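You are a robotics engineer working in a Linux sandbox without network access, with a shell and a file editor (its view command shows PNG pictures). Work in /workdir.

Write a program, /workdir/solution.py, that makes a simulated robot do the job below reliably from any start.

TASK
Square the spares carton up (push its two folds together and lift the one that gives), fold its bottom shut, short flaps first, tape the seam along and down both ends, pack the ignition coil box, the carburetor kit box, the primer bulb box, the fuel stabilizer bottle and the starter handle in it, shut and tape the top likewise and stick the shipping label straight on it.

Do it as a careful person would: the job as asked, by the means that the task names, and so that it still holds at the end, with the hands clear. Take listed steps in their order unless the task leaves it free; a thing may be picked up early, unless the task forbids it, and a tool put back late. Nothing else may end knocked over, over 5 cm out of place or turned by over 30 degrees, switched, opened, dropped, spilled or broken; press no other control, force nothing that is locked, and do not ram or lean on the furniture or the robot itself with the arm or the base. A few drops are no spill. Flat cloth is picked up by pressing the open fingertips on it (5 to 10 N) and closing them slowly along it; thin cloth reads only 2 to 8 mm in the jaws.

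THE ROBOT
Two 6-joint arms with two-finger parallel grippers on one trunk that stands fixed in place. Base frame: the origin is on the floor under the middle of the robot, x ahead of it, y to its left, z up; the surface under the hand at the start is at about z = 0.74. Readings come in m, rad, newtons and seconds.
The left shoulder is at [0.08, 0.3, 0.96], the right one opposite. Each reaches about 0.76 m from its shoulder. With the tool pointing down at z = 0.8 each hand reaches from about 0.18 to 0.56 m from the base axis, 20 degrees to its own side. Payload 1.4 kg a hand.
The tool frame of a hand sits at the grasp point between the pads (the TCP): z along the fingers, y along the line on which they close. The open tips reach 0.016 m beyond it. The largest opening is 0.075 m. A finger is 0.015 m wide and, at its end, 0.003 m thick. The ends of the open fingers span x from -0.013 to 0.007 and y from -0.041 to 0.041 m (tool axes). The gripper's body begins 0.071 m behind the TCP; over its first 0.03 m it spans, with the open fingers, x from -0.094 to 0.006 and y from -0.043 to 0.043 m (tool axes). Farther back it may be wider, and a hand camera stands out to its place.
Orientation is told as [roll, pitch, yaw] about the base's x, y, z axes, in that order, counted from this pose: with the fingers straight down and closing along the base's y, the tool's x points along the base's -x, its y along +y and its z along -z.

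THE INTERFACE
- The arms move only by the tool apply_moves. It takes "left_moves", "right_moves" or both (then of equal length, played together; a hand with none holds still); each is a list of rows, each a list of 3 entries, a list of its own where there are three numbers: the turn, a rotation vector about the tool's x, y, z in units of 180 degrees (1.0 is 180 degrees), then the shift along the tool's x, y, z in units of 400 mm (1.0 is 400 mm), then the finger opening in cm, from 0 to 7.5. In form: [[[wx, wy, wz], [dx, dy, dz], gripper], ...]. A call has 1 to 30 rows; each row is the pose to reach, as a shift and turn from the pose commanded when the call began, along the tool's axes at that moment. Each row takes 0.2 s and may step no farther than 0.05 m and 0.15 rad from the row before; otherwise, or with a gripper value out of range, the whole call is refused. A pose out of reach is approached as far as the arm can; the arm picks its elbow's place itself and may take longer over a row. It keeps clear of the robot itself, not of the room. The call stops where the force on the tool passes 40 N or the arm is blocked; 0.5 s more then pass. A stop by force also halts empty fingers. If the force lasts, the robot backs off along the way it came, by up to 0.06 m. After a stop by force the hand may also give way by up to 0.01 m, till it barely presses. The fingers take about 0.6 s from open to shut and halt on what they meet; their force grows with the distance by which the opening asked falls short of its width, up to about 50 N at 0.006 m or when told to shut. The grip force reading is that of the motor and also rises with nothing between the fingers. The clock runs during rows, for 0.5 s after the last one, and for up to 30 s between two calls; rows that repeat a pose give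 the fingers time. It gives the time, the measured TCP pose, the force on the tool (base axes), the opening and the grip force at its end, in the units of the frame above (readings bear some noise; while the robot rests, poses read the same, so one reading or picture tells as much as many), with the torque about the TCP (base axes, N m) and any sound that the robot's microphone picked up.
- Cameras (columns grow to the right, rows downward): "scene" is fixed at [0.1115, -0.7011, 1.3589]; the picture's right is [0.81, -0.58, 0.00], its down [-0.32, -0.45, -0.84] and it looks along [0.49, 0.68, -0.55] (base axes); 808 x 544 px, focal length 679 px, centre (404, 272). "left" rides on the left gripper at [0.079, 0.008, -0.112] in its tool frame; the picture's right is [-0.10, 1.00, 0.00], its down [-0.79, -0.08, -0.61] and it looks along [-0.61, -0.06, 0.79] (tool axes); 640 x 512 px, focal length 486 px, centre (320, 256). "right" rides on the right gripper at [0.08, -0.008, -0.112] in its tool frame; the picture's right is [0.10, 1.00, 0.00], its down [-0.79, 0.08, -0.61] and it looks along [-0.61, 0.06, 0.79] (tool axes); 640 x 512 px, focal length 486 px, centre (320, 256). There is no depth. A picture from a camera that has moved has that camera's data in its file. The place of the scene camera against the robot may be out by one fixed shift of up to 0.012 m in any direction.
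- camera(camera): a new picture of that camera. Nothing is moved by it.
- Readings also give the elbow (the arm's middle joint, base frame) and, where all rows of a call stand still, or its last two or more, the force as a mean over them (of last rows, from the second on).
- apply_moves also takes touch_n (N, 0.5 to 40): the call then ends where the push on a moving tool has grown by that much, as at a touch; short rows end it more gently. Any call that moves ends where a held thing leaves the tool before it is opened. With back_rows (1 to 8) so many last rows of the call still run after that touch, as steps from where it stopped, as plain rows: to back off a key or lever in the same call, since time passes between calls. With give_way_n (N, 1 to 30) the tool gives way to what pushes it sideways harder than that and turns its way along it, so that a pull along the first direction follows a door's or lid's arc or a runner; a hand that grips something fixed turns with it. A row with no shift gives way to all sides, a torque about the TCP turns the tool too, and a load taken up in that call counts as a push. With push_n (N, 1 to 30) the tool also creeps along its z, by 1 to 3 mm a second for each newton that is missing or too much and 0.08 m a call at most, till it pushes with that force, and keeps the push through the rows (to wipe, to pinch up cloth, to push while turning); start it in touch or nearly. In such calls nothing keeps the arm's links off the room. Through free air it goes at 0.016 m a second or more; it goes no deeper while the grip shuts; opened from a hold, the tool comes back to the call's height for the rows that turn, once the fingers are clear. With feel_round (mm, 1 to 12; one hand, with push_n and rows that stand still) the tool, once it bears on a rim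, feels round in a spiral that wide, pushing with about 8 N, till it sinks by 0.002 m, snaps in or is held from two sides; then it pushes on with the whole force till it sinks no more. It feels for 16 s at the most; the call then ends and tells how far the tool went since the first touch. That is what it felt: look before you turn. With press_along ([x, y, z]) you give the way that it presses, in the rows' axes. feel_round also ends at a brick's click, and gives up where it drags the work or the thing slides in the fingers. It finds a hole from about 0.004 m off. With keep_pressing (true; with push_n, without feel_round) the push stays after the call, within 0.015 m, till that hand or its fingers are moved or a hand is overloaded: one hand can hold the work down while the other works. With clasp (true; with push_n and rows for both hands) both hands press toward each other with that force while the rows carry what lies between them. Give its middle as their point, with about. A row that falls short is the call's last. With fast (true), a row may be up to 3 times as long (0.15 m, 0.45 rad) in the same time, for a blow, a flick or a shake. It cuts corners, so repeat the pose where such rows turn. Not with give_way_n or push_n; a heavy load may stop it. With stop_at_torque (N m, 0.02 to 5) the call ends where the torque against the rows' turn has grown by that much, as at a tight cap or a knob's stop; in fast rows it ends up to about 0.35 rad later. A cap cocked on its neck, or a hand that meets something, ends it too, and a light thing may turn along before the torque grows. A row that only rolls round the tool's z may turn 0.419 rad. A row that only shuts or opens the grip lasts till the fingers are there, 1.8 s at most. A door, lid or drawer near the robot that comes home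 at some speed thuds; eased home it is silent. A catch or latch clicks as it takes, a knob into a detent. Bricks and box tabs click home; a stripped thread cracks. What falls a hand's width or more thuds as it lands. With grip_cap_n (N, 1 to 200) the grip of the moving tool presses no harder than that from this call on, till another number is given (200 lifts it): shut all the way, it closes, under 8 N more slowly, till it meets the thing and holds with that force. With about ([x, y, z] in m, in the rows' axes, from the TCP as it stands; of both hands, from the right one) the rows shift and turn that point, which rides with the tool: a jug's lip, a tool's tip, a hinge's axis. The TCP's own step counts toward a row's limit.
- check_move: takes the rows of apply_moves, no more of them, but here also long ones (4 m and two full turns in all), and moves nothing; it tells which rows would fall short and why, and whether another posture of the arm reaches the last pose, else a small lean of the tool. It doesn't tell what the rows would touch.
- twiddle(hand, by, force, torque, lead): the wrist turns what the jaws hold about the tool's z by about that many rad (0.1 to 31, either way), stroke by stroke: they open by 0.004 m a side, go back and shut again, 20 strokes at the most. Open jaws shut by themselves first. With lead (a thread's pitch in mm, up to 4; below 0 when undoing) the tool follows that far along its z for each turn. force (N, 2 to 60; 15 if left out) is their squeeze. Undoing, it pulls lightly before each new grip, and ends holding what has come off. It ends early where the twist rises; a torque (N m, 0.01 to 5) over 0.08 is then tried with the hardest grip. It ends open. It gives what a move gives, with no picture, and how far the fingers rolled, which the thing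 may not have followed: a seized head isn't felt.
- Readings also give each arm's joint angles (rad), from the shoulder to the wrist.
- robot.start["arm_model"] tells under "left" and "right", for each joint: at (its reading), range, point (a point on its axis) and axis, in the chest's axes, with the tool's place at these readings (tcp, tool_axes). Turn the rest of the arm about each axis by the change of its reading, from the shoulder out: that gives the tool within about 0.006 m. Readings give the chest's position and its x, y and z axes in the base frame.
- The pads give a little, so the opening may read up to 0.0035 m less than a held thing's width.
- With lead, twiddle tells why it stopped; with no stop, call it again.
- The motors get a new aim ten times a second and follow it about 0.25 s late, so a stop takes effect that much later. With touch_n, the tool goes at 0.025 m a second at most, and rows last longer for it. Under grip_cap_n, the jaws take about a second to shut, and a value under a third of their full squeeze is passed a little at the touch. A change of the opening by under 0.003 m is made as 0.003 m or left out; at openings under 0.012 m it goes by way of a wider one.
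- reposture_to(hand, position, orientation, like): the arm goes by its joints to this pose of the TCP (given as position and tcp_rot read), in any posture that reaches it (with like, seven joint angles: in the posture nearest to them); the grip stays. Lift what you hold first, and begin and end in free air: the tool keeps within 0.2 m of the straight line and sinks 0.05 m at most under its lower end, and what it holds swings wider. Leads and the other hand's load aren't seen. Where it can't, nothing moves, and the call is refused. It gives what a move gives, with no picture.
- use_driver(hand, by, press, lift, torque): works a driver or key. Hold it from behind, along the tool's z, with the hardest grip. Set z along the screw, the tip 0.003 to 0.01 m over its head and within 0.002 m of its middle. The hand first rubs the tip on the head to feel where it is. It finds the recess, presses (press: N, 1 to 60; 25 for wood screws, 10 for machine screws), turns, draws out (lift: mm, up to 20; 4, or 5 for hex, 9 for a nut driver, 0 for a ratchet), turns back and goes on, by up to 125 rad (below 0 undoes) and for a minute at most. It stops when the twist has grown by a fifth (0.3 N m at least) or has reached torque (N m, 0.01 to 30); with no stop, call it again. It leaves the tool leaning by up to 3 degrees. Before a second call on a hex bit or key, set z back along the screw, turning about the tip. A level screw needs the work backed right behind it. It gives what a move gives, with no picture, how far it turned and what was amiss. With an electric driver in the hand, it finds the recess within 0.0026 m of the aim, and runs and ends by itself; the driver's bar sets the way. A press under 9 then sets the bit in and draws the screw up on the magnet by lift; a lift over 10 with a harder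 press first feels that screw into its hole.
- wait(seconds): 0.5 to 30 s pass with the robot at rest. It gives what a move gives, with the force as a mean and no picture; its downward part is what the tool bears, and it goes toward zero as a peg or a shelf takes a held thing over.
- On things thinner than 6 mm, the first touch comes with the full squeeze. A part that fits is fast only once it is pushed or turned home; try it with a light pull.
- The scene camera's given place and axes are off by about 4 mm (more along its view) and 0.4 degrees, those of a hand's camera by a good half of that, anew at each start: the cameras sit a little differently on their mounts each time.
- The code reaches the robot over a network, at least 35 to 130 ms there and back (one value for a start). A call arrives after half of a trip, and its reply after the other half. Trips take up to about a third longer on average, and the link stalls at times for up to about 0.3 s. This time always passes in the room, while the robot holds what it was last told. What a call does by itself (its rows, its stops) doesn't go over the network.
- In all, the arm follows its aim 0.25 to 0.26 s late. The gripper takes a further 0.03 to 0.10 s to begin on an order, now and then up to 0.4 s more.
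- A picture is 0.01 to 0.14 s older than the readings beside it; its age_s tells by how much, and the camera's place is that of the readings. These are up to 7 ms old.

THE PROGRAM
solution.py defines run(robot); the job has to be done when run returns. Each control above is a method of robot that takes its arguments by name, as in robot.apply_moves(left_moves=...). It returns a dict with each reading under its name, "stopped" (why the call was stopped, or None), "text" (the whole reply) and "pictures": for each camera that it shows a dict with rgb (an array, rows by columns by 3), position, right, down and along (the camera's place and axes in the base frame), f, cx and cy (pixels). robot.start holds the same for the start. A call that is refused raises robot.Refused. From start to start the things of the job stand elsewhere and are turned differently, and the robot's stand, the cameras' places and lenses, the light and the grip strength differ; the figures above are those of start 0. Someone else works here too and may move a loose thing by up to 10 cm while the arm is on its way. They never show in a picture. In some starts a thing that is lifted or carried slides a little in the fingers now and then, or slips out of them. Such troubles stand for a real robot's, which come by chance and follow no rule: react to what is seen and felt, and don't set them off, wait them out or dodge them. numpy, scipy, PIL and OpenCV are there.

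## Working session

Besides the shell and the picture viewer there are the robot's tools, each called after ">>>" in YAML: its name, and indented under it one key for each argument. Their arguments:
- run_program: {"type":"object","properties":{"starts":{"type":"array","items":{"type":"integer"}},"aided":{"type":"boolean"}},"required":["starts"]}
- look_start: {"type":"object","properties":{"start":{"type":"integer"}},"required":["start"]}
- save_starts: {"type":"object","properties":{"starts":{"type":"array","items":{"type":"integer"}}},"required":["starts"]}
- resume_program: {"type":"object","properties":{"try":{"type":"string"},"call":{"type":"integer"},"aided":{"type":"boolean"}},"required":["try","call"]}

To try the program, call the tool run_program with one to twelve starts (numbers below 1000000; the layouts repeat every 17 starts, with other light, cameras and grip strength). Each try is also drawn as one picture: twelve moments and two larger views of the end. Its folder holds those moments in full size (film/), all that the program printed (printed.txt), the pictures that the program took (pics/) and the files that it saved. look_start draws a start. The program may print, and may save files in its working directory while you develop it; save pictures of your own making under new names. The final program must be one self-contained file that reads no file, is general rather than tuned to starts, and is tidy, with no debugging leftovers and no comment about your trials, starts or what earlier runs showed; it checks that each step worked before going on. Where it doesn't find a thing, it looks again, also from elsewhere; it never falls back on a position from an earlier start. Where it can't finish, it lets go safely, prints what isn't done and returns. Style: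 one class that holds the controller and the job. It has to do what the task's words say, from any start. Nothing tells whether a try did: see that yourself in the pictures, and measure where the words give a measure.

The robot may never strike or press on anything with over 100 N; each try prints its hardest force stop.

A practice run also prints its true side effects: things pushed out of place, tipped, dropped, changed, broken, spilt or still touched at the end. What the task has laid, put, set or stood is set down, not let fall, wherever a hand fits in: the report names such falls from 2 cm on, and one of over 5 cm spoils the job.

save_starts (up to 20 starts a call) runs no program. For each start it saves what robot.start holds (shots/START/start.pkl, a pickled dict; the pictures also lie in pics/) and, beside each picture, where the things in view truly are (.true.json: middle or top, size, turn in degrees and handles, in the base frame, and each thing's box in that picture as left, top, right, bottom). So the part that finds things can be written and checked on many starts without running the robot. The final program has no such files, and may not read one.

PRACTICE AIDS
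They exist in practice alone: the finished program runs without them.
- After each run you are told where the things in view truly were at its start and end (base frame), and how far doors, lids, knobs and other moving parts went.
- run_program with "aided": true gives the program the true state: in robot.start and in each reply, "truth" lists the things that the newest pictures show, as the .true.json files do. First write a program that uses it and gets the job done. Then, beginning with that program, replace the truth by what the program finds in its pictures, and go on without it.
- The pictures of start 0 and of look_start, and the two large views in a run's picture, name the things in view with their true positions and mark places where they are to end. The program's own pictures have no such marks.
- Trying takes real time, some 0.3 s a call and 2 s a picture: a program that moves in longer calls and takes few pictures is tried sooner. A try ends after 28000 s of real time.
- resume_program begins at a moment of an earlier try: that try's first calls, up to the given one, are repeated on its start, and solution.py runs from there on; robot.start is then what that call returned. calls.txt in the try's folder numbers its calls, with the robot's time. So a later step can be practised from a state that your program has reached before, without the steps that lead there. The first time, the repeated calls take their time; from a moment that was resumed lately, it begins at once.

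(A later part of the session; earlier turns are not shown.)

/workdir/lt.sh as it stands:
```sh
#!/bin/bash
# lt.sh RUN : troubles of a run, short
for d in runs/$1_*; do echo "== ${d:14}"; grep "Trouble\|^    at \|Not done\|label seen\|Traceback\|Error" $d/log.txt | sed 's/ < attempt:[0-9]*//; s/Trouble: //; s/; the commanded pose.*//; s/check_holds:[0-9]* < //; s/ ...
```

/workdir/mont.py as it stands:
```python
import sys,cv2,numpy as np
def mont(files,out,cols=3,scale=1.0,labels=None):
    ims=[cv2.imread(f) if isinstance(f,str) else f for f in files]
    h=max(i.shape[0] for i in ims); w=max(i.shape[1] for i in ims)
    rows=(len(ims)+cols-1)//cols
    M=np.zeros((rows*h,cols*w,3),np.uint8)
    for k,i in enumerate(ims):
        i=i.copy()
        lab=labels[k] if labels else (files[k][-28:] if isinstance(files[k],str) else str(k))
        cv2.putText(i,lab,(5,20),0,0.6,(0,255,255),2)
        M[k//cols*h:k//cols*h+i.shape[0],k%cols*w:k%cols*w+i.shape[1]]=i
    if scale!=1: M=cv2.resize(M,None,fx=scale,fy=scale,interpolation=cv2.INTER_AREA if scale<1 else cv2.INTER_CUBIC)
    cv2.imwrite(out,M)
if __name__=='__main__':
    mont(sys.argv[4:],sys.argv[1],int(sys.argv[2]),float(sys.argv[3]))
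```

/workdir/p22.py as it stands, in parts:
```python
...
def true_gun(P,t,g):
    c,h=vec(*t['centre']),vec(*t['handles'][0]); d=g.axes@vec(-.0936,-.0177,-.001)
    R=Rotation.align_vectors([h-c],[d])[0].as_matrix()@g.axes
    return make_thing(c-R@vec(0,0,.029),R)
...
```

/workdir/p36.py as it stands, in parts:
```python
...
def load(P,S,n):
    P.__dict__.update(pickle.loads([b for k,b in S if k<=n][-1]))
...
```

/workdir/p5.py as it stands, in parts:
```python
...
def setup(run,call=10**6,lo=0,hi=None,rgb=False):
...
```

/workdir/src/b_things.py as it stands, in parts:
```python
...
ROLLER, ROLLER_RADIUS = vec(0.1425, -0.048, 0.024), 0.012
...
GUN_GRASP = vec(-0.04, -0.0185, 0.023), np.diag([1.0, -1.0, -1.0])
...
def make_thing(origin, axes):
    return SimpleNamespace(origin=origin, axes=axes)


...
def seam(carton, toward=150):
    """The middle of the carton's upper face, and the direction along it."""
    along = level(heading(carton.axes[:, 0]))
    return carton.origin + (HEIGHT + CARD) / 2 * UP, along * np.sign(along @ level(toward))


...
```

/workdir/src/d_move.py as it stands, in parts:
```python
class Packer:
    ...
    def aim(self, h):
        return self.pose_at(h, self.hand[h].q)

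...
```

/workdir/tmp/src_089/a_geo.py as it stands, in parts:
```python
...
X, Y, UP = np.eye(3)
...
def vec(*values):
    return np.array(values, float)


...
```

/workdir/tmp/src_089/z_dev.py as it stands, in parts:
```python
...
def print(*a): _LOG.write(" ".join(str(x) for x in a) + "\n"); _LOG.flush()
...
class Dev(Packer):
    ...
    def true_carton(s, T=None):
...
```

```bash
cd /workdir && cat src/h_tape.py; ./lt.sh 089
```

```text
    # ------------------------------------------------------------ taping

    def hold_flaps(self, end, force=15.0):
        """The left hand's open fingers lay both long flaps down, near the end at which the tape will arrive."""
        top, along = seam(self.carton)
        R = frame(-along * sin(38) - UP * cos(38), along)
        way = [(touching(top + 0.068 * along + (0.056 * cos(a) + gap) * UP, UP, R), R, min(7.5, 200 * (0.076 - 0.056 * sin(a))),
                -UP * push) for a, gap, push in [(35, 0.035, 0), (35, 0.005, 0)] + [(a, 0, (a - 40) / 5) for a in range(45, 91, 9)]]
        self.travel("left", *way[0][:3])
        self.check_carton()
        self.maybe = [self.carton]
        self.move({"left": way[1:] + [(None, None, None, -force * UP)]}, speed=0.04, hold=2)
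        flaps = self.carton.flaps.copy()
        flaps[end] = 90
        self.carton = altered(self.carton, flaps=flaps)

    def tape(self, end):
        """Tapes a seam, puts the gun back and looks at the tape."""
        if end not in self.sealed:
            self.roll_tape(end)
        self.park("left")
        if "tape gun" in self.homes:
            if not self.hand["right"].load:
                self.take("right", "tape gun", GUN_GRASP)
            self.put("right", self.homes["tape gun"])
        if not self.tape_is_whole(end):
            self.sealed.discard(end)
            raise RuntimeError("the tape has a gap, or doesn't hold the flaps down")
        self.runs = 0

    def tape_is_whole(self, end):
        """Whether the flaps stay down, and the tape shows all along its way."""
        pictures = self.see_carton()
        if self.carton.flaps[end, LONG].min() < 75:
            return False
        self.carton = altered(bent(self.carton, end, range(4), 90), taped={*self.carton.taped, end})
        far, _, near = tape_way(self.carton)
        for h, (spot, normal) in (("right", far[1:]), ("left", near[::2])):
            pictures += self.view(h, spot, 0.3, facing=normal)
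        return all(self.tape_shows(pictures))

    def tape_shows(self, pictures):
        """For each stretch of the upper end's seam that is in sight, whether it has the tape's deeper colour."""
        (top, along), (far, _, near) = seam(self.carton), tape_way(self.carton)
        cells = [(spot - down * UP, normal) for spot, normal in (far[1:], near[::2]) for down in (0, 0.02)]
        cells += [(top + x * along, UP) for x in np.linspace(-0.096, 0.096, 11)]
        depths = [tape_depth(pictures, *cell, np.cross(UP, along), self.obstacles("carton")) for cell in cells]
        print("   tape", f"#{self.n}", np.round(depths, 2))  #D
        return [depth > 0.13 for depth in depths if not np.isnan(depth)]

    def roll_tape(self, end):
        """Rolls the tape on from end to end and cuts it, while the left hand holds the flaps and the carton.

        The roller goes round the edges without pressing, or it would shoot over them. The tape is heard to rip off
        the roll while it is being laid, and to snap when it is cut."""
        self.stand(end, self.slanted)
        self.park("left")
        self.take("right", "tape gun", GUN_GRASP)
        self.hold_flaps(end)
        self.trace("held")  #D
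        (top, along), (far, over, near) = seam(self.carton), tape_way(self.carton)
        across, aside = np.cross(UP, along), (0, 0, 0.007, -0.007)[self.runs % 4]
        shift = aside * across - 0.004 * UP

        def at(spot, normal, gap=0.0, force=0.0, drag=0.0, lean=None):
            p, R = gun_pose(GUN_GRASP, self.carton, spot, normal, gap, lean)
            return p + shift, R, 0, drag * np.cross(across, normal) - force * normal

        def backed(way, **options):
            self.move({"right": way, "left": [(None, None, None, -14 * UP - 0.7 * w[3] * vec(1, 1, 0)) for w in way]},
                      strict=False, **options)

        def touched(spot, normal):
            """How far along the face the roller is from a spot on it; the shift takes up how far it is off its line."""
            off = self.point("right") - shift - spot - ROLLER_RADIUS * normal
            print(f"   #{self.n} run {(spot + off - top) @ along:.3f} {(spot + off - top)[2]:.3f} n {off @ normal * 1e3:.1f} side {(off + shift) @ across * 1e3:.1f} Fn {-self.felt('right') @ normal:.1f} drag {self.felt('right') @ np.cross(across, normal):.1f} sh {(1e3 * shift).round()}")  #D
            shift[:] += 0.8 * normal * np.clip(off @ normal, -0.008, 0.008) - 0.4 * across * ((off + shift) @ across - aside)
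            return off @ np.cross(across, normal)

        def land(spot, normal):
            self.settle("right", within=0.002)
            backed([at(spot, normal, 0.004), at(spot, normal, 0, ROLLER_FORCE)], speed=0.03, hold=2)
            touched(spot, normal)
            backed([at(spot, normal, 0, ROLLER_FORCE)], hold=2)

        def roll(goal, normal):
            """Rolls on in steps till it is near the goal, the harder the longer it sticks; gives the spot reached."""
            onward, before, urge = np.cross(across, normal), -9, 0
            for _ in range(20):
                run = touched(goal, normal)
                if run > -0.004:
                    return goal + run * onward
                before, urge = run, (urge + 1) * (run < before + 0.004)
                step = min(0.03, 0.002 - run)
                backed([at(goal + (run + step * f / 3) * onward, normal, 0, ROLLER_FORCE, 1 + min(urge, 6)) for f in (1, 2, 3)], speed=0.05)
            raise RuntimeError("the tape gun doesn't roll on")

        def finish(face, following):
            (_, last, normal), (first, _, onward) = face, following
            spot, edge = roll(last, normal), last + BRINK * onward
            backed([at(spot, normal), at(spot, normal, 0.006), *[at(edge, normal * cos(a) + onward * sin(a), 0.006) for a in (0, 30, 60, 90)],
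                    at(first, onward, 0.006)], speed=0.04)
            land(first, onward)

        self.travel("right", *at(*far[::2], 0.012)[:3])
        self.see_held("right")  #D
        self.heard, self.runs = "", self.runs + 1
        land(*far[::2])
        self.trace("touch")  #D
        finish(far, over)
        roll(top - 0.02 * along, UP)
        self.trace("half")  #D
        if "rip" not in self.sounds():
            raise RuntimeError("the tape didn't stick")
        self.hold_aside([self.balls("right", self.solve("right", *pose)[0]) for pose in gun_poses(GUN_GRASP, self.carton)[5:]])
        finish(over, near)
        spot = roll(*near[1:])
        self.sounds()
        for lean in (-35, -30, -25, -20):
            backed([at(spot, along, 0, ROLLER_FORCE, lean=lean)], speed=0.05)
            if "snap" in self.sounds():
                break
        self.sealed.add(end)
        backed([at(spot, along, lean=lean), at(spot, along, 0.03, lean=lean)], speed=0.04)
        self.move({"left": [(None, None, None, ZERO), (self.aim("left")[0] + 0.03 * UP,)]}, speed=0.06)

    def sounds(self):
        """What has been heard since this was last asked."""
        heard, self.heard = self.heard, ""
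        return heard

    def hold_aside(self, gun_ways):
        """The left hand leaves the seam, which the tape holds by now, and presses on the carton beside it."""
        (top, along), (p, R) = seam(self.carton), self.aim("left")
        side, boxes = np.cross(along, UP), self.obstacles("carton")
        self.move({"left": [(p, R, None, ZERO), (p + 0.012 * UP,), (p + 0.012 * UP + 0.04 * side - 0.04 * R[:, 2],)]}, speed=0.06)
        spots = touching(top + 0.055 * side - 0.03 * along, UP, self.turns)
        k, _ = self.best("left", [(spots + rise * UP, self.turns, boxes, panels(self.carton), other)
                                  for rise, other in [(0.03, gun_ways[0])] + [(0, other) for other in gun_ways]],
                         0.5 * (1 + self.turns[:, 2, 2]))
        if k is None:
            raise RuntimeError("the left hand can't hold the carton beside the seam")
        self.travel("left", spots[k] + 0.03 * UP, self.turns[k], 0)
        self.move({"left": [(spots[k],), (None, None, None, -12 * UP)]}, speed=0.05)
== 40
   label seen [ 0.0008  0.0031 -0.3351] 1.0 112 -48.0
== 43
the short flaps didn't go down far enough @shut_short #644
   x6
the long flaps didn't go down @shut_long #842
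the short flaps didn't go down far enough @shut_short < shut_long #902
   x6
Not done: folding the top's long flaps, taping the top, labelling the carton, checking the label
== 44
the short flaps didn't go down @shut_short #282
   x2
   label seen [ 0.0027  0.0011 -0.0616] 0.81 104 -12.0
== 46
the carton didn't come to stand as it should @stand < open_top #488
   x7
Not done: standing the carton upright, packing the carburetor kit box, packing the fuel stabilizer bottle, packing the ignition coil box, packing the 
== 47
   label seen [-0.0038  0.0009 -2.1961] 1.0 107 -12.0
== 49
the starter handle has slipped out of the right hand @travel < put #812
the starter handle wasn't where it had been @approach < take < transfer < pack #844
the starter handle isn't to be seen @see < approach < take < transfer < topple #870
   x3
the starter handle wasn't where it had been @approach < take < transfer < topple < bring #939
   x2
Not done: packing the starter handle, folding the top's short flaps, folding the top's long flaps, taping the top, labelling the carton, checking the 
== 50
the right hand found no free way @travel < view < find_flat_carton < survey < begin #43
the tape gun has slipped out of the right hand @move < nudge #268
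the fuel stabilizer bottle has slipped out of the left hand @travel < put #483
the starter handle has slipped out of the left hand @travel < put #641
   label seen [ 0.0014  0.0019 -0.199 ] 1.0 106 -9.0
== 51
the ignition coil box has slipped out of the left hand @travel < put #556
   label seen [ 0.      0.0037 -1.4391] 1.0 107 -13.0
== 53
the right hand found no free way @travel < lay_label < label #865
   label seen [-0.0049 -0.0003  0.2319] 1.0 106 -11.0
== 56
stopped in row 7 (left hand): the force on the tool passed its limit at 40 N (the readings are from after the stop) @move < square < square_up #164
the primer bulb box wasn't where it had been @approach < take < transfer < pack #590
the primer bulb box wasn't where it had been @approach < take < transfer < topple < bring #609
the right hand found no free way @travel < lay_label < label #882
   x2
   label seen [ 0.0102  0.0014 -0.827 ] 0.89 103 -9.0
== 58
   label seen [ 0.0044 -0.0042 -1.4594] 1.0 107 -61.0
== 66
the tape has a gap, or doesn't hold the flaps down @tape #584
   x2
the starter handle wasn't gripped as it should be @take < transfer < pack #1024
the tape has a gap, or doesn't hold the flaps down @tape #1225
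   x4
   label seen [  0.0106  -0.0038 -19.1915] 1.0 107 -79.0
the label doesn't lie straight on the carton @check_label #1660
   label seen [  0.0109  -0.0004 -18.0079] 1.0 109 -79.0
the label doesn't lie straight on the carton @check_label #1678
   label seen [  0.0114  -0.0032 -18.0204] 0.94 109 -79.0
the label doesn't lie straight on the carton @check_label #1696
   label seen [  0.0099  -0.0014 -18.005 ] 1.0 112 -79.0
the label doesn't lie straight on the carton @check_label #1714
   label seen [  0.0109  -0.0023 -18.5613] 1.0 107 -79.0
the label doesn't lie straight on the carton @check_label #1732
   label seen [  0.0118   0.0006 -17.6362] 0.86 113 -79.0
the label doesn't lie straight on the carton @check_label #1750
   label seen [  0.0123   0.0001 -16.7561] 0.8 104 -79.0
the label doesn't lie straight on the carton @check_label #1768
Not done: checking the label
```

```bash
cd /workdir && grep -n "" runs/089_start66/log.txt | sed -n '/bottom.s long flaps call/,/taping the bottom call/p' | grep -v " l pt\|approach\|   find" | cut -d: -f2- | sed 's/z \[.*skew/sk/' | cut -c1-140 | head -120
```

```text
MARK folding the bottom's long flaps call 510 t 855.3 cpu 114
   grip tape gu 0.022 50.1
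== held #528 at [ 0.419 -0.017  0.864] x -35.5 sk 91 bot [90 90 90 95] top [? ? 0 1]
  #528 t=883.8 r pt [-0.045 -0.453  0.825] e [ 1.5 -0.5 -3.5] deg [ 0.4 -0.2  0.2] F [-0.6, -1.4, -5.5] w 0.022 50.3
   #533 run -0.108 -0.056 n -0.5 side 3.2 Fn 5.3 drag 1.4 sh [-0. -0. -4.]
== touch #535 at [ 0.419 -0.017  0.864] x -35.4 sk 91 bot [90 91 90 95] top [? ? 0 1]
  #535 t=899.1 r pt [ 0.515 -0.09   0.854] e [-1.6 -2.5 -9. ] deg [-0.3  0.9 -0.1] F [4.3, -3.8, -4.4] w 0.022 50.7
   #535 run -0.109 -0.055 n 0.1 side 1.7 Fn 5.4 drag 1.4 sh [ 0.  1. -4.]
  TEXT 536 ['heard: rip']
   #536 run -0.109 -0.031 n 1.0 side 0.8 Fn 5.5 drag 1.6 sh [ 1.  2. -4.]
  TEXT 537 ['heard: rip']
   #537 run -0.109 -0.013 n 0.2 side 0.5 Fn 5.5 drag 1.3 sh [ 2.  2. -4.]
  TEXT 540 ['heard: rip']
   #540 run -0.096 0.000 n 0.1 side 1.0 Fn 6.1 drag 0.4 sh [ 2.  2. -4.]
   #541 run -0.095 0.000 n 0.0 side 0.6 Fn 6.1 drag 0.3 sh [ 2.  2. -4.]
  TEXT 542 ['heard: rip']
   #542 run -0.061 0.002 n 1.6 side -2.4 Fn 6.2 drag 0.6 sh [ 2.  2. -4.]
  TEXT 543 ['heard: rip']
   #543 run -0.022 0.001 n 0.7 side -0.5 Fn 6.4 drag 0.5 sh [ 2.  1. -3.]
== half #544 at [ 0.419 -0.017  0.864] x -35.4 sk 91 bot [90 92 90 95] top [? ? 0 1]
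  #544 t=912.9 r pt [ 0.438 -0.032  0.923] e [-7.6  3.4  0.7] deg [0.4 1.1 0.6] F [0.9, -0.3, 3.0] w 0.022 49.6
   #547 run -0.022 0.000 n 0.1 side -0.6 Fn 6.3 drag 0.5 sh [ 2.  1. -2.]
  TEXT 548 ['heard: rip, rip']
   #548 run 0.015 0.002 n 1.5 side 0.6 Fn 7.7 drag -0.0 sh [ 2.  1. -2.]
   #549 run 0.050 0.001 n 1.3 side -1.0 Fn 7.2 drag -0.3 sh [ 2.  1. -1.]
   #550 run 0.086 0.001 n 0.8 side -0.6 Fn 6.4 drag -0.6 sh [1. 1. 0.]
  TEXT 551 ['heard: snap, rip']
   #551 run 0.110 -0.002 n -1.8 side -0.1 Fn 6.0 drag -1.3 sh [1. 1. 1.]
   #554 run 0.106 -0.010 n -2.9 side -2.1 Fn 4.8 drag -0.2 sh [ 1.  1. -0.]
   #555 run 0.107 -0.011 n -1.1 side -2.9 Fn 4.4 drag -0.7 sh [ 3. -1. -0.]
   #556 run 0.109 -0.043 n 0.6 side -0.4 Fn 4.6 drag -0.5 sh [ 3. -3. -0.]
  TEXT 557 ['heard: snap']
  #570 t=970.6 r pt [-0.043 -0.452  0.772] e [3.4 1.2 3.3] deg [ 0.6 -0.8 -0.1] F [-0.7, -0.7, 3.7] w 0.0217 50.0
  #571 t=971.6 r pt [-0.043 -0.452  0.773] e [5.8 3.4 4.3] deg [ 1.2 -1.3  0. ] F [1.8, 1.5, 1.5] w 0.0217 50.5
   tape #584 [0.31 0.24 0.02 0.02 0.62 0.64 0.64 0.64 0.61 0.6  0.6  0.   0.   0.   0.04]
Trouble: the tape has a gap, or doesn't hold the flaps down
    at tape:1955 < attempt:2261 #584
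== trouble #585 at [ 0.418 -0.02   0.864] x -35.1 sk 91 bot [90 92 90 95] top [2 0 ? 1]
   grip tape gu 0.022 50.4
== held #612 at [ 0.419 -0.019  0.864] x -34.9 sk 91 bot [90 92 90 95] top [? ? 0 1]
  #612 t=1027.6 r pt [-0.041 -0.449  0.828] e [ 0.  -1.3 -2.1] deg [ 0.4 -0.4 -0.3] F [0.1, 0.2, -4.3] w 0.022 50.4
  TEXT 618 ['heard: rip']
   #618 run -0.111 -0.047 n 2.9 side 0.9 Fn 5.3 drag 0.0 sh [-0. -0. -4.]
== touch #620 at [ 0.419 -0.019  0.864] x -34.9 sk 91 bot [90 92 90 95] top [? ? ? 1]
  #620 t=1043.1 r pt [ 0.517 -0.092  0.861] e [ 0.3 -2.2 -1.7] deg [-0.   0.6  0. ] F [3.0, -2.0, -4.5] w 0.022 50.0
   #620 run -0.110 -0.048 n 1.5 side 1.3 Fn 5.4 drag 0.0 sh [ 2. -1. -4.]
  TEXT 621 ['heard: rip']
   #621 run -0.109 -0.020 n 0.2 side 1.0 Fn 5.2 drag 1.0 sh [ 3. -1. -4.]
   #622 run -0.109 -0.010 n 0.1 side 0.9 Fn 5.2 drag 1.0 sh [ 4. -1. -4.]
  TEXT 626 ['heard: rip']
   #626 run -0.094 -0.002 n -1.9 side 3.8 Fn 6.2 drag 0.1 sh [ 4. -1. -4.]
   #627 run -0.093 -0.000 n -0.3 side 1.3 Fn 6.4 drag -0.0 sh [ 5.  0. -6.]
  TEXT 628 ['heard: rip, rip']
   #628 run -0.054 0.001 n 1.4 side -3.3 Fn 6.3 drag 0.1 sh [ 5.  1. -6.]
  TEXT 629 ['heard: rip']
   #629 run -0.016 0.001 n 0.9 side 0.9 Fn 7.3 drag 0.1 sh [ 5. -0. -5.]
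== half #630 at [ 0.419 -0.019  0.864] x -35.0 sk 91 bot [90 92 90 95] top [? ? 0 1]
  #630 t=1058.0 r pt [ 0.433 -0.031  0.921] e [-8.6  2.1  0.9] deg [0.2 1.3 1.3] F [2.6, 0.3, 1.9] w 0.022 49.9
   #633 run -0.016 -0.000 n -0.3 side 1.0 Fn 7.2 drag 0.1 sh [ 5.  0. -4.]
  TEXT 634 ['heard: rip']
   #634 run 0.021 0.001 n 1.2 side -2.3 Fn 6.7 drag -0.4 sh [ 5.  0. -4.]
  TEXT 635 ['heard: rip']
   #635 run 0.059 0.002 n 1.8 side -2.1 Fn 7.2 drag -0.7 sh [ 4. -0. -3.]
  TEXT 636 ['heard: rip']
   #636 run 0.105 -0.007 n -7.4 side 0.1 Fn 5.9 drag -1.8 sh [ 4. -1. -2.]
  TEXT 639 ['heard: rip']
   #639 run 0.098 -0.008 n -10.2 side 0.2 Fn 3.9 drag -0.0 sh [ 4. -1. -8.]
   #640 run 0.103 -0.009 n -5.8 side -0.7 Fn 4.4 drag 0.1 sh [ 9. -5. -8.]
  TEXT 641 ['heard: rip']
   #641 run 0.109 -0.043 n 0.1 side -2.7 Fn 4.2 drag -0.2 sh [13. -8. -8.]
  TEXT 642 ['heard: snap']
  #653 t=1112.2 r pt [-0.036 -0.444  0.775] e [5.4 4.3 5.2] deg [ 0.9 -1.1 -0.4] F [-0.6, -1.7, 4.2] w 0.022 50.1
  #654 t=1113.3 r pt [-0.038 -0.447  0.776] e [7.4 5.8 6.4] deg [ 1.6 -1.6 -0.6] F [1.1, 2.4, 1.0] w 0.022 50.4
   tape #667 [0.32 0.23 0.45 0.37 0.66 0.65 0.66 0.63 0.52 0.53 0.54 0.52 0.56 0.16 0.09]
Trouble: the tape has a gap, or doesn't hold the flaps down
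    at tape:1955 < attempt:2261 #667
== trouble #668 at [ 0.425 -0.027  0.864] x -34.9 sk 91 bot [90 92 90 95] top [1 0 ? 1]
   grip tape gu 0.022 49.7
== held #695 at [ 0.428 -0.029  0.864] x -34.7 sk 91 bot [90 92 90 95] top [? ? 0 1]
  #695 t=1168.2 r pt [-0.037 -0.447  0.829] e [ 1.4 -0.4 -1.6] deg [ 0.5 -0.5 -0.2] F [-0.2, -1.3, -4.7] w 0.022 49.8
  TEXT 700 ['heard: rip']
   #700 run -0.116 -0.053 n 7.9 side 7.7 Fn 5.7 drag 1.7 sh [-4. -6. -4.]
== touch #702 at [ 0.428 -0.029  0.864] x -34.8 sk 91 bot [90 92 90 95] top [? ? ? 1]
  #702 t=1184.0 r pt [ 0.522 -0.107  0.858] e [-0.1 -3.1 -4.6] deg [-0.4  0.3  0.5] F [2.4, -2.0, -4.6] w 0.022 49.6
   #702 run -0.110 -0.051 n 1.7 side 9.4 Fn 5.5 drag 0.3 sh [ 1. -9. -4.]
  TEXT 703 ['heard: rip']
   #703 run -0.109 -0.030 n 0.5 side 7.8 Fn 5.1 drag 2.0 sh [ 3. -9. -4.]
  TEXT 704 ['heard: rip']
   #704 run -0.108 -0.016 n -0.1 side 7.6 Fn 5.0 drag 1.9 sh [ 4. -9. -4.]
   #705 run -0.109 -0.015 n 0.1 side 7.1 Fn 5.0 drag 1.4 sh [ 4. -9. -4.]
   #706 run -0.108 -0.012 n -0.5 side 6.0 Fn 4.8 drag 2.1 sh [ 4. -9. -4.]
  TEXT 709 ['heard: rip']
   #709 run -0.095 -0.003 n -3.5 side 10.4 Fn 5.5 drag 0.3 sh [ 3. -9. -4.]
   #710 run -0.095 0.000 n 0.1 side 9.1 Fn 6.4 drag 0.4 sh [ 4. -8. -7.]
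  TEXT 711 ['heard: rip']
   #711 run -0.058 0.001 n 1.4 side 4.1 Fn 6.3 drag 0.5 sh [ 4. -7. -7.]
  TEXT 712 ['heard: rip']
   #712 run -0.023 0.000 n 0.4 side 7.3 Fn 6.8 drag 0.7 sh [ 4. -8. -6.]
== half #713 at [ 0.428 -0.029  0.864] x -34.7 sk 91 bot [90 92 90 95] top [? ? 0 1]
  #713 t=1200.2 r pt [ 0.443 -0.049  0.92 ] e [-6.   0.8  0.4] deg [0.2 0.9 0.3] F [1.4, -0.3, 2.3] w 0.022 49.4
  TEXT 714 ['heard: rip']
   #716 run -0.022 0.001 n 0.5 side 7.0 Fn 6.9 drag 0.6 sh [ 4. -8. -5.]
  TEXT 717 ['heard: rip, rip']
   #717 run 0.014 0.001 n 1.2 side 6.3 Fn 7.3 drag 0.0 sh [ 4. -8. -5.]
  TEXT 718 ['heard: rip, rip']
   #718 run 0.049 0.002 n 2.4 side 4.7 Fn 6.9 drag -0.3 sh [ 4. -8. -4.]
  TEXT 719 ['heard: rip']
   #719 run 0.083 -0.000 n -0.0 side 5.9 Fn 5.6 drag -0.1 sh [ 3. -9. -2.]
   #720 run 0.113 -0.030 n -30.2 side 19.8 Fn 1.2 drag 0.1 sh [ 3. -9. -2.]
  TEXT 723 ['heard: rip']
   #723 run 0.100 -0.010 n -8.4 side 0.7 Fn 2.9 drag -1.8 sh [ 6. -5. -8.]
   #724 run 0.105 -0.010 n -3.3 side 0.6 Fn 2.8 drag -2.4 sh [ 10. -11.  -8.]
  TEXT 725 ['heard: rip']
   #725 run 0.108 -0.042 n -0.1 side 4.7 Fn 4.2 drag -0.4 sh [ 10. -14.  -8.]
  TEXT 726 ['heard: snap']
  #740 t=1257.6 r pt [-0.038 -0.445  0.774] e [0.  1.1 3.8] deg [ 0.2 -0.5  0.1] F [0.4, -1.9, 3.1] w 0.022 50.2
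  #741 t=1258.5 r pt [-0.039 -0.446  0.774] e [0.2 1.3 3.9] deg [ 0.3 -0.6  0.1] F [1.6, 0.4, 0.6] w 0.022 49.9
   tape #754 [0.35 0.21 0.44 0.38 0.67 0.63 0.63 0.52 0.52 0.51 0.53 0.52 0.55 0.53 0.57]
MARK taping the bottom call 754 t 1277.3 cpu 127
```

```bash
cd /workdir && cat p23.py | head -40; ./lt.sh 084 | grep -i "==\|tape"; grep -n "" runs/089_start66/log.txt | sed -n '/top.s long flaps call/,/taping the top call/p' | grep "   tape \|held tape\|Trouble\|   held" | cut -c1-170; grep "held" runs/089_start66/log.txt | grep -v "==" | cut -c1-200
```

```text
from p22 import *
def states(run):
    f=open(f'/workdir/runs/{run}/states.pkl','rb')
    try:
        while True: yield pickle.load(f)
    except EOFError: pass
for s in (0,1,2,6,8,9,10,11,13):
    run=f'073_start{s}'; L=open(f'runs/{run}/log.txt').read(); P,_=setup(run,100,hi=-1); out=''
    want={int(m[2]):m[1] for m in re.finditer(r"== (touch|half) #(\d+)",L)}
    for n,b in states(run):
        if n in want:
            k=want.pop(n); P.__dict__.update(pickle.loads(b))
            if 'tape gun' not in P.seen: out+=f' | {n} {k} -'; continue
            p,R=P.aim('right'); place,axes=GUN_GRASP; g=make_thing(p-R@axes.T@place,R@axes.T); G=true_gun(P,P.seen['tape gun'],g); c=P.true_carton()
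            top,al=seam(c); d=G.origin+G.axes@ROLLER-top; ac=np.cross(UP,al)
            out+=f" | {n} {k} {(1e3*vec(d@al,d@ac,d[2])).round(0)} ax({np.degrees(G.axes[:,2]@al):.0f},{np.degrees(G.axes[2,2]):.0f})"
    print(s,out)
== 32
the tape didn't stick @roll_tape < tape #959
the tape gun has slipped out of the right hand @travel < put #965
the right hand found no free way @travel < approach < take < roll_tape < tape #979
== 33
== 34
== 35
the tape has a gap, or doesn't hold the flaps down @tape #802
== 36
== 37
== 38
== 39
the tape gun wasn't where it had been @approach < take < roll_tape < tape #688
stopped in row 2 (right hand): the force on the tool passed its limit at 43 N (the readings are from after the stop) @move < take < roll_tape < tape #
the tape gun wasn't gripped as it should be @take < roll_tape < tape #735
the tape gun wasn't where it had been @approach < take < roll_tape < tape #782
the tape has a gap, or doesn't hold the flaps down @tape #868
== 41
== 42
the tape has a gap, or doesn't hold the flaps down @tape #805
== 45
== 48
620:   tape #1225 [ 0.44  0.36  0.3   0.3   0.67  0.49  0.49  0.5   0.51  0.51  0.66  0.02 -0.04 -0.05 -0.03]
621:Trouble: the tape has a gap, or doesn't hold the flaps down
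674:   tape #1316 [ 0.38  0.37  0.4   0.36  0.65  0.64  0.66  0.65  0.63  0.51  0.49  0.5   0.02 -0.02  0.01]
675:Trouble: the tape has a gap, or doesn't hold the flaps down
729:   tape #1411 [ 0.39  0.38  0.46  0.35  0.68  0.66  0.67  0.67  0.63  0.61 -0.18 -0.22 -0.24 -0.25 -0.21]
730:Trouble: the tape has a gap, or doesn't hold the flaps down
783:   tape #1500 [ 0.46  0.38  0.38  0.29  0.66  0.66  0.67  0.65  0.5   0.49  0.49  0.48 -0.01 -0.05 -0.05]
784:Trouble: the tape has a gap, or doesn't hold the flaps down
838:   tape #1587 [0.42 0.38 0.28 0.27 0.57 0.51 0.47 0.62 0.61 0.6  0.56 0.57 0.46 0.48 0.53]
   held fuel st #106 [ 0.0027  0.0015 -1.429 ] 0.57
   held fuel st #109 [ 0.0023 -0.0018  1.8739] 0.56
   held starter #131 [0.0002 0.0023 0.1794] 0.96
   held starter #133 [-0.003   0.0021  0.2161] 0.96
   held primer  #161 [-0.0028 -0.0019  0.6118] 0.67
   held primer  #164 [-0.0028 -0.0029 -0.445 ] 0.71
   held ignitio #191 [ 0.002  -0.0026 -1.1967] 1.0
   held ignitio #194 [ 0.0009 -0.0038  1.5209] 1.0
   held carbure #222 [-0.0008 -0.0067 -9.8036] 0.84
   held carbure #225 [-0.0005 -0.0034 -0.675 ] 0.82
   held carbure #825 [ 0.0004 -0.003   1.9712] 0.72
   held carbure #828 [-0.0004 -0.0014  0.8372] 0.91
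   held carbure #848 [ 0.0036 -0.0019 -0.6531] 0.98
   held carbure #850 [ 0.0016 -0.0025 -0.3134] 1.0
   held fuel st #882 [ 0.0041 -0.001   1.2247] 0.51
   held fuel st #885 [ 0.0038  0.0016 -1.5948] 0.38
   held ignitio #924 [0.0015 0.0001 0.5356] 1.0
   held ignitio #926 [ 0.0002 -0.0014  1.8138] 1.0
   held ignitio #952 [ 0.0023 -0.0018  2.0007] 1.0
   held ignitio #955 [ 0.0003 -0.0008  1.6103] 0.98
   held primer  #989 [ 0.0036 -0.0029 -0.576 ] 1.0
   held primer  #992 [-0.0026 -0.0018  0.1736] 0.23
   held starter #1046 [-0.0036  0.001   1.3161] 0.98
   held starter #1049 [-0.002   0.0025  1.451 ] 1.0
```

```bash
cd /workdir && cat p22.py | head -30; cat > p37.py <<'E'
from p22 import *
import sys
def states(run):
    f=open(f'/workdir/runs/{run}/states.pkl','rb')
    try:
        while True: yield pickle.load(f)
    except EOFError: pass
for run in sys.argv[1:]:
    run=run.replace('_','_start'); L=open(f'runs/{run}/log.txt').read(); P,_=setup(run,100,hi=-1); out=''
    want={int(m[2]):m[1] for m in re.finditer(r"== (touch|half) #(\d+)",L)}
    for n,b in states(run):
        if n in want:
            k=want.pop(n); P.__dict__.update(pickle.loads(b))
            if 'tape gun' not in P.seen: out+=f' | {n} {k} -'; continue
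            p,R=P.aim('right'); place,axes=GUN_GRASP; g=make_thing(p-R@axes.T@place,R@axes.T); G=true_gun(P,P.seen['tape gun'],g); c=P.true_carton()
            if c is None: continue
            top,al=seam(c); d=G.origin+G.axes@ROLLER-top; ac=np.cross(UP,al)
            out+=f" | {n} {k} {(1e3*vec(d@al,d@ac,d[2])).round(0)} ax({np.degrees(G.axes[:,2]@al):.0f},{np.degrees(G.axes[2,2]):.0f})"
    print(run,out)
E
python3 p37.py 089_66 089_40 089_44 089_47 089_50 089_51 089_53 089_56 089_58 084_32 084_35 084_42; sed -n '/^def gun_pose/,/^def [a-f]/p' src/b_things.py | head -40; grep -n "GUN_GRASP\|^ROLLER\|BRINK\|LEGS" src/b_things.py
```

```text
from p5 import *
import re
def true_gun(P,t,g):
    c,h=vec(*t['centre']),vec(*t['handles'][0]); d=g.axes@vec(-.0936,-.0177,-.001)
    R=Rotation.align_vectors([h-c],[d])[0].as_matrix()@g.axes
    return make_thing(c-R@vec(0,0,.029),R)
if __name__=='__main__':
  for s in (0,1,2,6,8,9,10,11,13):
    run=f'073_start{s}'; L=open(f'runs/{run}/log.txt').read()
    for m in re.finditer(r"== held.*?held tape gu #(\d+) \[(.*?)\]",L,re.S):
        n=int(m[1]); ch=np.array(m[2].split(),float); P,pics=setup(run,n,lo=n); p=pics[-1]
        if 'tape gun' not in p.truth: print(s,n,'no truth'); continue
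        arm=P.arm['right']; tp,tR,_,_=forward(arm,p.q+arm.error[:6]); tp,tR=tp[0]+arm.error[6:9],tR[0]
        def thing(ch): 
            place,axes=GUN_GRASP; place,axes=place+axes@vec(ch[0],0,ch[1]),axes@about(Y,ch[2]); return make_thing(tp-tR@axes.T@place,tR@axes.T)
        g=thing(ZERO); G=true_gun(P,p.truth['tape gun'],g); c=P.true_carton(P.T); r=lambda g:g.origin+g.axes@ROLLER
        def rel(g,c): top,al=seam(c); d=r(g)-top; return 1e3*vec(d@al,d@np.cross(UP,al),d[2])
        print(s,n,'true-believed',(rel(G,c)-rel(g,P.carton)).round(0),' seen-believed',(rel(thing(ch),c)-rel(g,c)).round(0),'rot',np.degrees(rotvec_of(g.axes.T@G.axes)).round(1))
089_start66  | 535 touch [-122.  -16.  -54.] ax(-1,-5) | 544 half [-22. -21.  13.] ax(-1,-6) | 620 touch [-122.   -4.  -45.] ax(0,-1) | 630 half [-17.  -6.  11.] ax(0,-1) | 702 touch [-123.    1.  -48.] ax(-0,-1) | 713 half [-24.   0.  11.] ax(-0,-1) | 1172 touch [-121.   -9.  -52.] ax(-1,-2) | 1184 half [-16.  -9.  12.] ax(-1,-2) | 1260 touch [-123.   -3.  -48.] ax(1,-1) | 1273 half [-14.  -9.  11.] ax(0,-2) | 1354 touch [-122.    6.  -49.] ax(0,-1) | 1367 half [-22.  -2.  12.] ax(0,-2) | 1446 touch [-123.   -9.  -47.] ax(0,-1) | 1456 half [-22. -15.  12.] ax(0,-2) | 1535 touch [-123.   -3.  -51.] ax(-1,-1) | 1546 half [-17.  -3.  12.] ax(-1,-1)
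089_start40  | 272 touch [-122.   -3.  -50.] ax(0,-2) | 282 half [-12.  -5.  12.] ax(-0,-2) | 705 touch [-123.   -8.  -54.] ax(-1,-1) | 715 half [-22.  -7.  11.] ax(-1,-1)
089_start44  | 430 touch [-124.    1.  -52.] ax(-0,-0) | 441 half [-19.  -4.  11.] ax(-0,-1) | 812 touch [-124.   -6.  -50.] ax(-0,-1) | 821 half [-22.  -9.  11.] ax(-0,-1)
089_start47  | 366 touch [-124.   -2.  -59.] ax(0,-1) | 379 half [-21.  -6.  11.] ax(0,-1) | 816 touch [-124.   -6.  -48.] ax(1,-1) | 826 half [-13.  -5.  11.] ax(0,-1)
089_start50  | 300 touch [-122.  -12.  -53.] ax(-0,-1) | 311 half [-21. -12.  11.] ax(-1,-1) | 783 touch [-121.   -8.  -59.] ax(0,0) | 796 half [-10. -13.  11.] ax(-0,-1)
089_start51  | 328 touch [-122.    1.  -52.] ax(-0,-1) | 340 half [-20.  -2.  11.] ax(-0,-1) | 802 touch [-122.   -7.  -52.] ax(-0,-1) | 812 half [-14.  -9.  11.] ax(-0,-2)
089_start53  | 332 touch [-122.   -3.  -55.] ax(0,-1) | 344 half [-11.  -6.  11.] ax(-0,-1) | 790 touch [-124.   -9.  -50.] ax(-0,-1) | 801 half [-13. -10.  11.] ax(-0,-1)
089_start56  | 345 touch [-124.   -8.  -54.] ax(-0,-2) | 357 half [-23.  -7.  11.] ax(-0,-1) | 800 touch [-124.   -7.  -51.] ax(1,-1) | 810 half [-13. -11.  12.] ax(0,-2)
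089_start58  | 325 touch [-123.    5.  -54.] ax(0,-0) | 337 half [-20.  -2.  11.] ax(-0,-1) | 737 touch [-122.   -3.  -55.] ax(-0,-1) | 747 half [-22.  -4.  11.] ax(-0,-1)
084_start32  | 455 touch [-123.   -1.  -44.] ax(-0,-2) | 466 half [-15.   2.  11.] ax(-0,-1) | 949 touch [-121.  -59.  -51.] ax(-2,-15)
084_start35  | 343 touch [-123.   -6.  -51.] ax(0,0) | 353 half [-10. -11.  12.] ax(0,-0) | 759 touch [-122.   -7.  -44.] ax(0,-0) | 768 half [-12.  -9.  11.] ax(0,-0) | 835 touch [-122.   -9.  -47.] ax(0,0) | 844 half [-14. -14.  11.] ax(1,0)
084_start42  | 344 touch [-123.   -6.  -49.] ax(-0,-1) | 354 half [-23.  -3.  11.] ax(-0,-1) | 752 touch [-123.  -17.  -56.] ax(-1,-5) | 762 half [-10. -16.  12.] ax(-1,-4) | 838 touch [-124.   -6.  -52.] ax(-0,-1) | 851 half [-12. -10.  11.] ax(-0,-1)
def gun_pose(grasp, carton, spot, normal, gap=0.0, lean=None):
    """The tool pose that puts the roller over a spot of the carton, with the gun's nose leading by lean degrees."""
    (top, along), roller = seam(carton), spot + (ROLLER_RADIUS + gap) * normal
    lean = np.interp((roller - top) @ along, *LEANS) if lean is None else lean
    axes = frame(np.cross(UP, along), along * sin(lean) - UP * cos(lean))
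    return gripping(make_thing(roller - axes @ ROLLER, axes), grasp)


def gun_poses(grasp, carton):
    """Tool poses all along the tape's way."""
    way = tape_way(carton)
    return [gun_pose(grasp, carton, way[0][0], way[0][2], 0.01)] + [
        gun_pose(grasp, carton, spot, normal) for first, last, normal in way for spot in np.linspace(first, last, 5 if normal[2] else 2)]
16:ROLLER, ROLLER_RADIUS = vec(0.1425, -0.048, 0.024), 0.012
24:GUN_GRASP = vec(-0.04, -0.0185, 0.023), np.diag([1.0, -1.0, -1.0])
28:LEGS, BRINK, ROLLER_FORCE = 0.046, 0.01, 5.5
204:    return [(first - LEGS * UP, first - BRINK * UP, -along), (first + BRINK * along, last - BRINK * along, UP),
205:            (last - BRINK * UP, last - LEGS * UP, along)]
```

```bash
cd /workdir && sed -n '/top.s long flaps call/,/taping the top call/p' runs/089_start66/log.txt | grep "run \|TEXT\|   tape \|== half" | sed 's/z \[.*skew/sk/; s/  TEXT [0-9]* ..heard://; s/sh \[.*//' | tr -d "']" | awk '/== half/{p=1} p{printf "%s%s", $0, (/run|tape|==/?"\n":"")} /   tape /{p=0}' | cut -c1-130; cat p21.py | head -30
```

```text
== half #1184 at [ 0.421 -0.019  0.79  x -38.7 sk 91 bot [? 89 ? ? top [90 90 90 90
   #1187 run -0.016 -0.001 n -0.6 side 0.8 Fn 6.6 drag 0.2 
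 rip   #1188 run 0.023 0.002 n 1.6 side -1.5 Fn 7.9 drag -0.3 
 rip   #1189 run 0.060 0.001 n 1.2 side -0.1 Fn 8.4 drag -1.1 
 rip   #1190 run 0.096 0.002 n 1.9 side -0.9 Fn 6.2 drag -0.6 
 rip   #1194 run 0.105 -0.008 n -3.1 side -1.6 Fn 5.0 drag 0.3 
   #1195 run 0.108 -0.009 n -0.8 side -2.8 Fn 4.5 drag -0.5 
 rip   #1196 run 0.109 -0.038 n 0.8 side -1.9 Fn 5.1 drag 0.8 
 rip   #1197 run 0.109 -0.048 n 0.5 side 0.1 Fn 5.1 drag 0.9 
 snap, rip, snap   tape #1225 [ 0.44  0.36  0.3   0.3   0.67  0.49  0.49  0.5   0.51  0.51  0.66  0.02 -0.04 -0.05 -0.03
== half #1273 at [ 0.423 -0.019  0.79  x -38.8 sk 91 bot [? ? ? ? top [90 90 90 91
   #1276 run -0.013 0.000 n 0.1 side -0.8 Fn 6.6 drag 0.5 
 rip, rip   #1277 run 0.021 0.002 n 1.9 side -0.7 Fn 7.4 drag -0.2 
 rip   #1278 run 0.054 0.000 n 0.3 side -0.8 Fn 5.1 drag 0.4 
 rip   #1279 run 0.087 0.001 n 1.4 side -1.7 Fn 4.6 drag 0.8 
   #1280 run 0.114 -0.018 n -17.6 side 5.2 Fn 2.6 drag -0.0 
 rip   #1285 run 0.102 -0.009 n -6.6 side -2.4 Fn 4.0 drag -0.8 
   #1286 run 0.106 -0.009 n -2.2 side -4.2 Fn 4.0 drag -1.0 
 rip   #1287 run 0.108 -0.037 n -0.1 side -2.8 Fn 4.7 drag -0.0 
 snap, rip   #1288 run 0.109 -0.046 n 0.3 side -2.8 Fn 4.7 drag 0.1 
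 snap   tape #1316 [ 0.38  0.37  0.4   0.36  0.65  0.64  0.66  0.65  0.63  0.51  0.49  0.5   0.02 -0.02  0.01
== half #1367 at [ 0.426 -0.021  0.79  x -38.9 sk 91 bot [? ? ? ? top [90 90 90 91
 rip   #1370 run -0.023 0.000 n 0.3 side 5.0 Fn 7.1 drag 0.2 
 rip   #1371 run 0.013 0.001 n 0.8 side 5.3 Fn 6.3 drag -0.2 
 rip   #1372 run 0.049 0.002 n 2.1 side 5.3 Fn 7.0 drag -0.7 
 rip, rip   #1373 run 0.087 0.001 n 0.8 side 4.8 Fn 5.0 drag -0.3 
   #1374 run 0.112 -0.028 n -28.1 side 20.5 Fn -0.0 drag 0.4 
 rip   #1377 run 0.095 -0.009 n -13.4 side 7.1 Fn 3.8 drag -0.1 
   #1378 run 0.101 -0.010 n -7.6 side 4.4 Fn 4.0 drag -0.1 
 rip   #1379 run 0.107 -0.039 n -1.5 side 4.1 Fn 5.2 drag 0.8 
 snap, rip   #1380 run 0.109 -0.048 n 0.1 side 4.1 Fn 5.2 drag 0.8 
 rip, snap   tape #1411 [ 0.39  0.38  0.46  0.35  0.68  0.66  0.67  0.67  0.63  0.61 -0.18 -0.22 -0.24 -0.25 -0.21
== half #1456 at [ 0.433 -0.026  0.79  x -38.7 sk 91 bot [? ? ? ? top [90 90 90 90
 rip   #1459 run -0.023 0.001 n 0.9 side -7.7 Fn 7.3 drag 0.7 
 rip, rip   #1460 run 0.010 0.001 n 0.6 side -7.8 Fn 7.1 drag 0.3 
 rip   #1461 run 0.044 0.002 n 1.5 side -7.1 Fn 7.5 drag -0.4 
 rip   #1462 run 0.077 0.001 n 1.1 side -7.3 Fn 6.1 drag 0.1 
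 rip   #1463 run 0.110 -0.025 n -24.7 side 4.0 Fn 1.9 drag 0.4 
 rip   #1468 run 0.098 -0.008 n -10.0 side -11.5 Fn 3.8 drag -0.9 
   #1469 run 0.104 -0.008 n -4.5 side -12.1 Fn 4.0 drag -1.3 
 rip   #1470 run 0.108 -0.034 n -0.2 side -11.7 Fn 5.4 drag 0.4 
 snap, rip   #1471 run 0.108 -0.045 n -0.3 side -11.6 Fn 4.9 drag -0.1 
 rip, snap   tape #1500 [ 0.46  0.38  0.38  0.29  0.66  0.66  0.67  0.65  0.5   0.49  0.49  0.48 -0.01 -0.05 -0.05
== half #1546 at [ 0.439 -0.03   0.79  x -38.6 sk 91 bot [? ? ? ? top [90 90 90 90
   #1549 run -0.015 -0.000 n -0.2 side 0.4 Fn 7.1 drag 1.0 
 rip, rip   #1550 run 0.017 0.002 n 2.1 side -1.2 Fn 7.3 drag 0.3 
 rip   #1551 run 0.049 0.001 n 0.5 side 2.2 Fn 8.2 drag -0.4 
 rip, rip   #1552 run 0.079 -0.000 n -0.4 side 1.9 Fn 6.2 drag 0.1 
 rip   #1553 run 0.100 -0.000 n -0.3 side 1.9 Fn 6.1 drag 0.0 
 rip   #1558 run 0.105 -0.009 n -3.2 side -6.6 Fn 4.2 drag -1.1 
   #1559 run 0.108 -0.010 n -0.6 side -6.2 Fn 3.8 drag -1.9 
 rip   #1560 run 0.109 -0.042 n 0.6 side -2.6 Fn 4.1 drag -1.1 
 snap, rip   #1561 run 0.109 -0.049 n 0.4 side -0.2 Fn 4.7 drag -0.4 
 snap   tape #1587 [0.42 0.38 0.28 0.27 0.57 0.51 0.47 0.62 0.61 0.6  0.56 0.57 0.46 0.48 0.53
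"""unfolded top + end walls of the taped carton: p21.py run_start:call ..."""
from p5 import *
import mont
def face(P,pics,o,u,v,n,hu,hv,sc=1500):
    a,b=np.meshgrid(np.arange(-hu,hu,1/sc),np.arange(-hv,hv,1/sc)); W=o+a[...,None]*u+b[...,None]*v; best=None
    for p in pics:
        px,d=project(p,W); vis=(sample(p.image,px)[...,3]==255).mean(); e=p.eye-o
        q=vis**3*(unit(e)@n)*p.focal/norm(e)
        if best is None or q>best[0]: best=q,sample(p.rgb,px)
    return best[1][:,:,::-1] if best[0]>0 else 0*best[1]
ims=[]
for arg in sys.argv[1:]:
    run,n=arg.split(':'); n=int(n); P,pics=setup(run.replace('_','_start'),n,lo=n-9,rgb=True); c=P.carton
    top,al=seam(c); ac=np.cross(UP,al); h=LENGTH/2+CARD
    row=[face(P,pics,top-h*al-.04*UP,UP,-ac,-al,.04,.06),face(P,pics,top,al,-ac,UP,h,.06),face(P,pics,top+h*al-.04*UP,-UP,-ac,al,.04,.06)]
    im=np.ascontiguousarray(np.hstack(row)); im=cv2.normalize(im,None,0,255,cv2.NORM_MINMAX); cv2.putText(im,arg,(4,14),0,.5,(0,255,255),1); ims.append(im)
mont.mont(ims,'v/a.png',3,1,['']*len(ims))
```

```bash
cd /workdir && python3 p21.py 089_66:584 089_66:667 089_66:754 089_66:1225 089_66:1316 089_66:1411 089_66:1500 089_66:1587 084_35:802 084_42:805 084_39:868 && echo ok; sed -n '/^def tape_depth/,/^def /p' src/c_see.py
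```

```text
ok
def tape_depth(pictures, spot, normal, across, others):
    """How much less blue a spot of the seam is than the card beside it, in the picture that shows it best, or nan."""
    aside = np.array([-0.012, -0.006, 0.006, 0.012, -0.048, -0.042, -0.036, 0.036, 0.042, 0.048])
    for picture in sorted(pictures, key=lambda p: -p.focal * (p.eye - spot) @ normal / norm(p.eye - spot) ** 2):
        seen, tint, _ = tones(picture, project(picture, spot + aside[None, :, None] * across)[0])
        if (seen[0, :4].all() and seen.sum() >= 7 and unit(picture.eye - spot) @ normal > 0.3
                and not blocked(picture.eye, spot[None], others, 1)[0]):
            return np.median(tint[4:].imag) - np.median(tint[:4].imag)
    return np.nan


def box_points(boxes, which, places):
```

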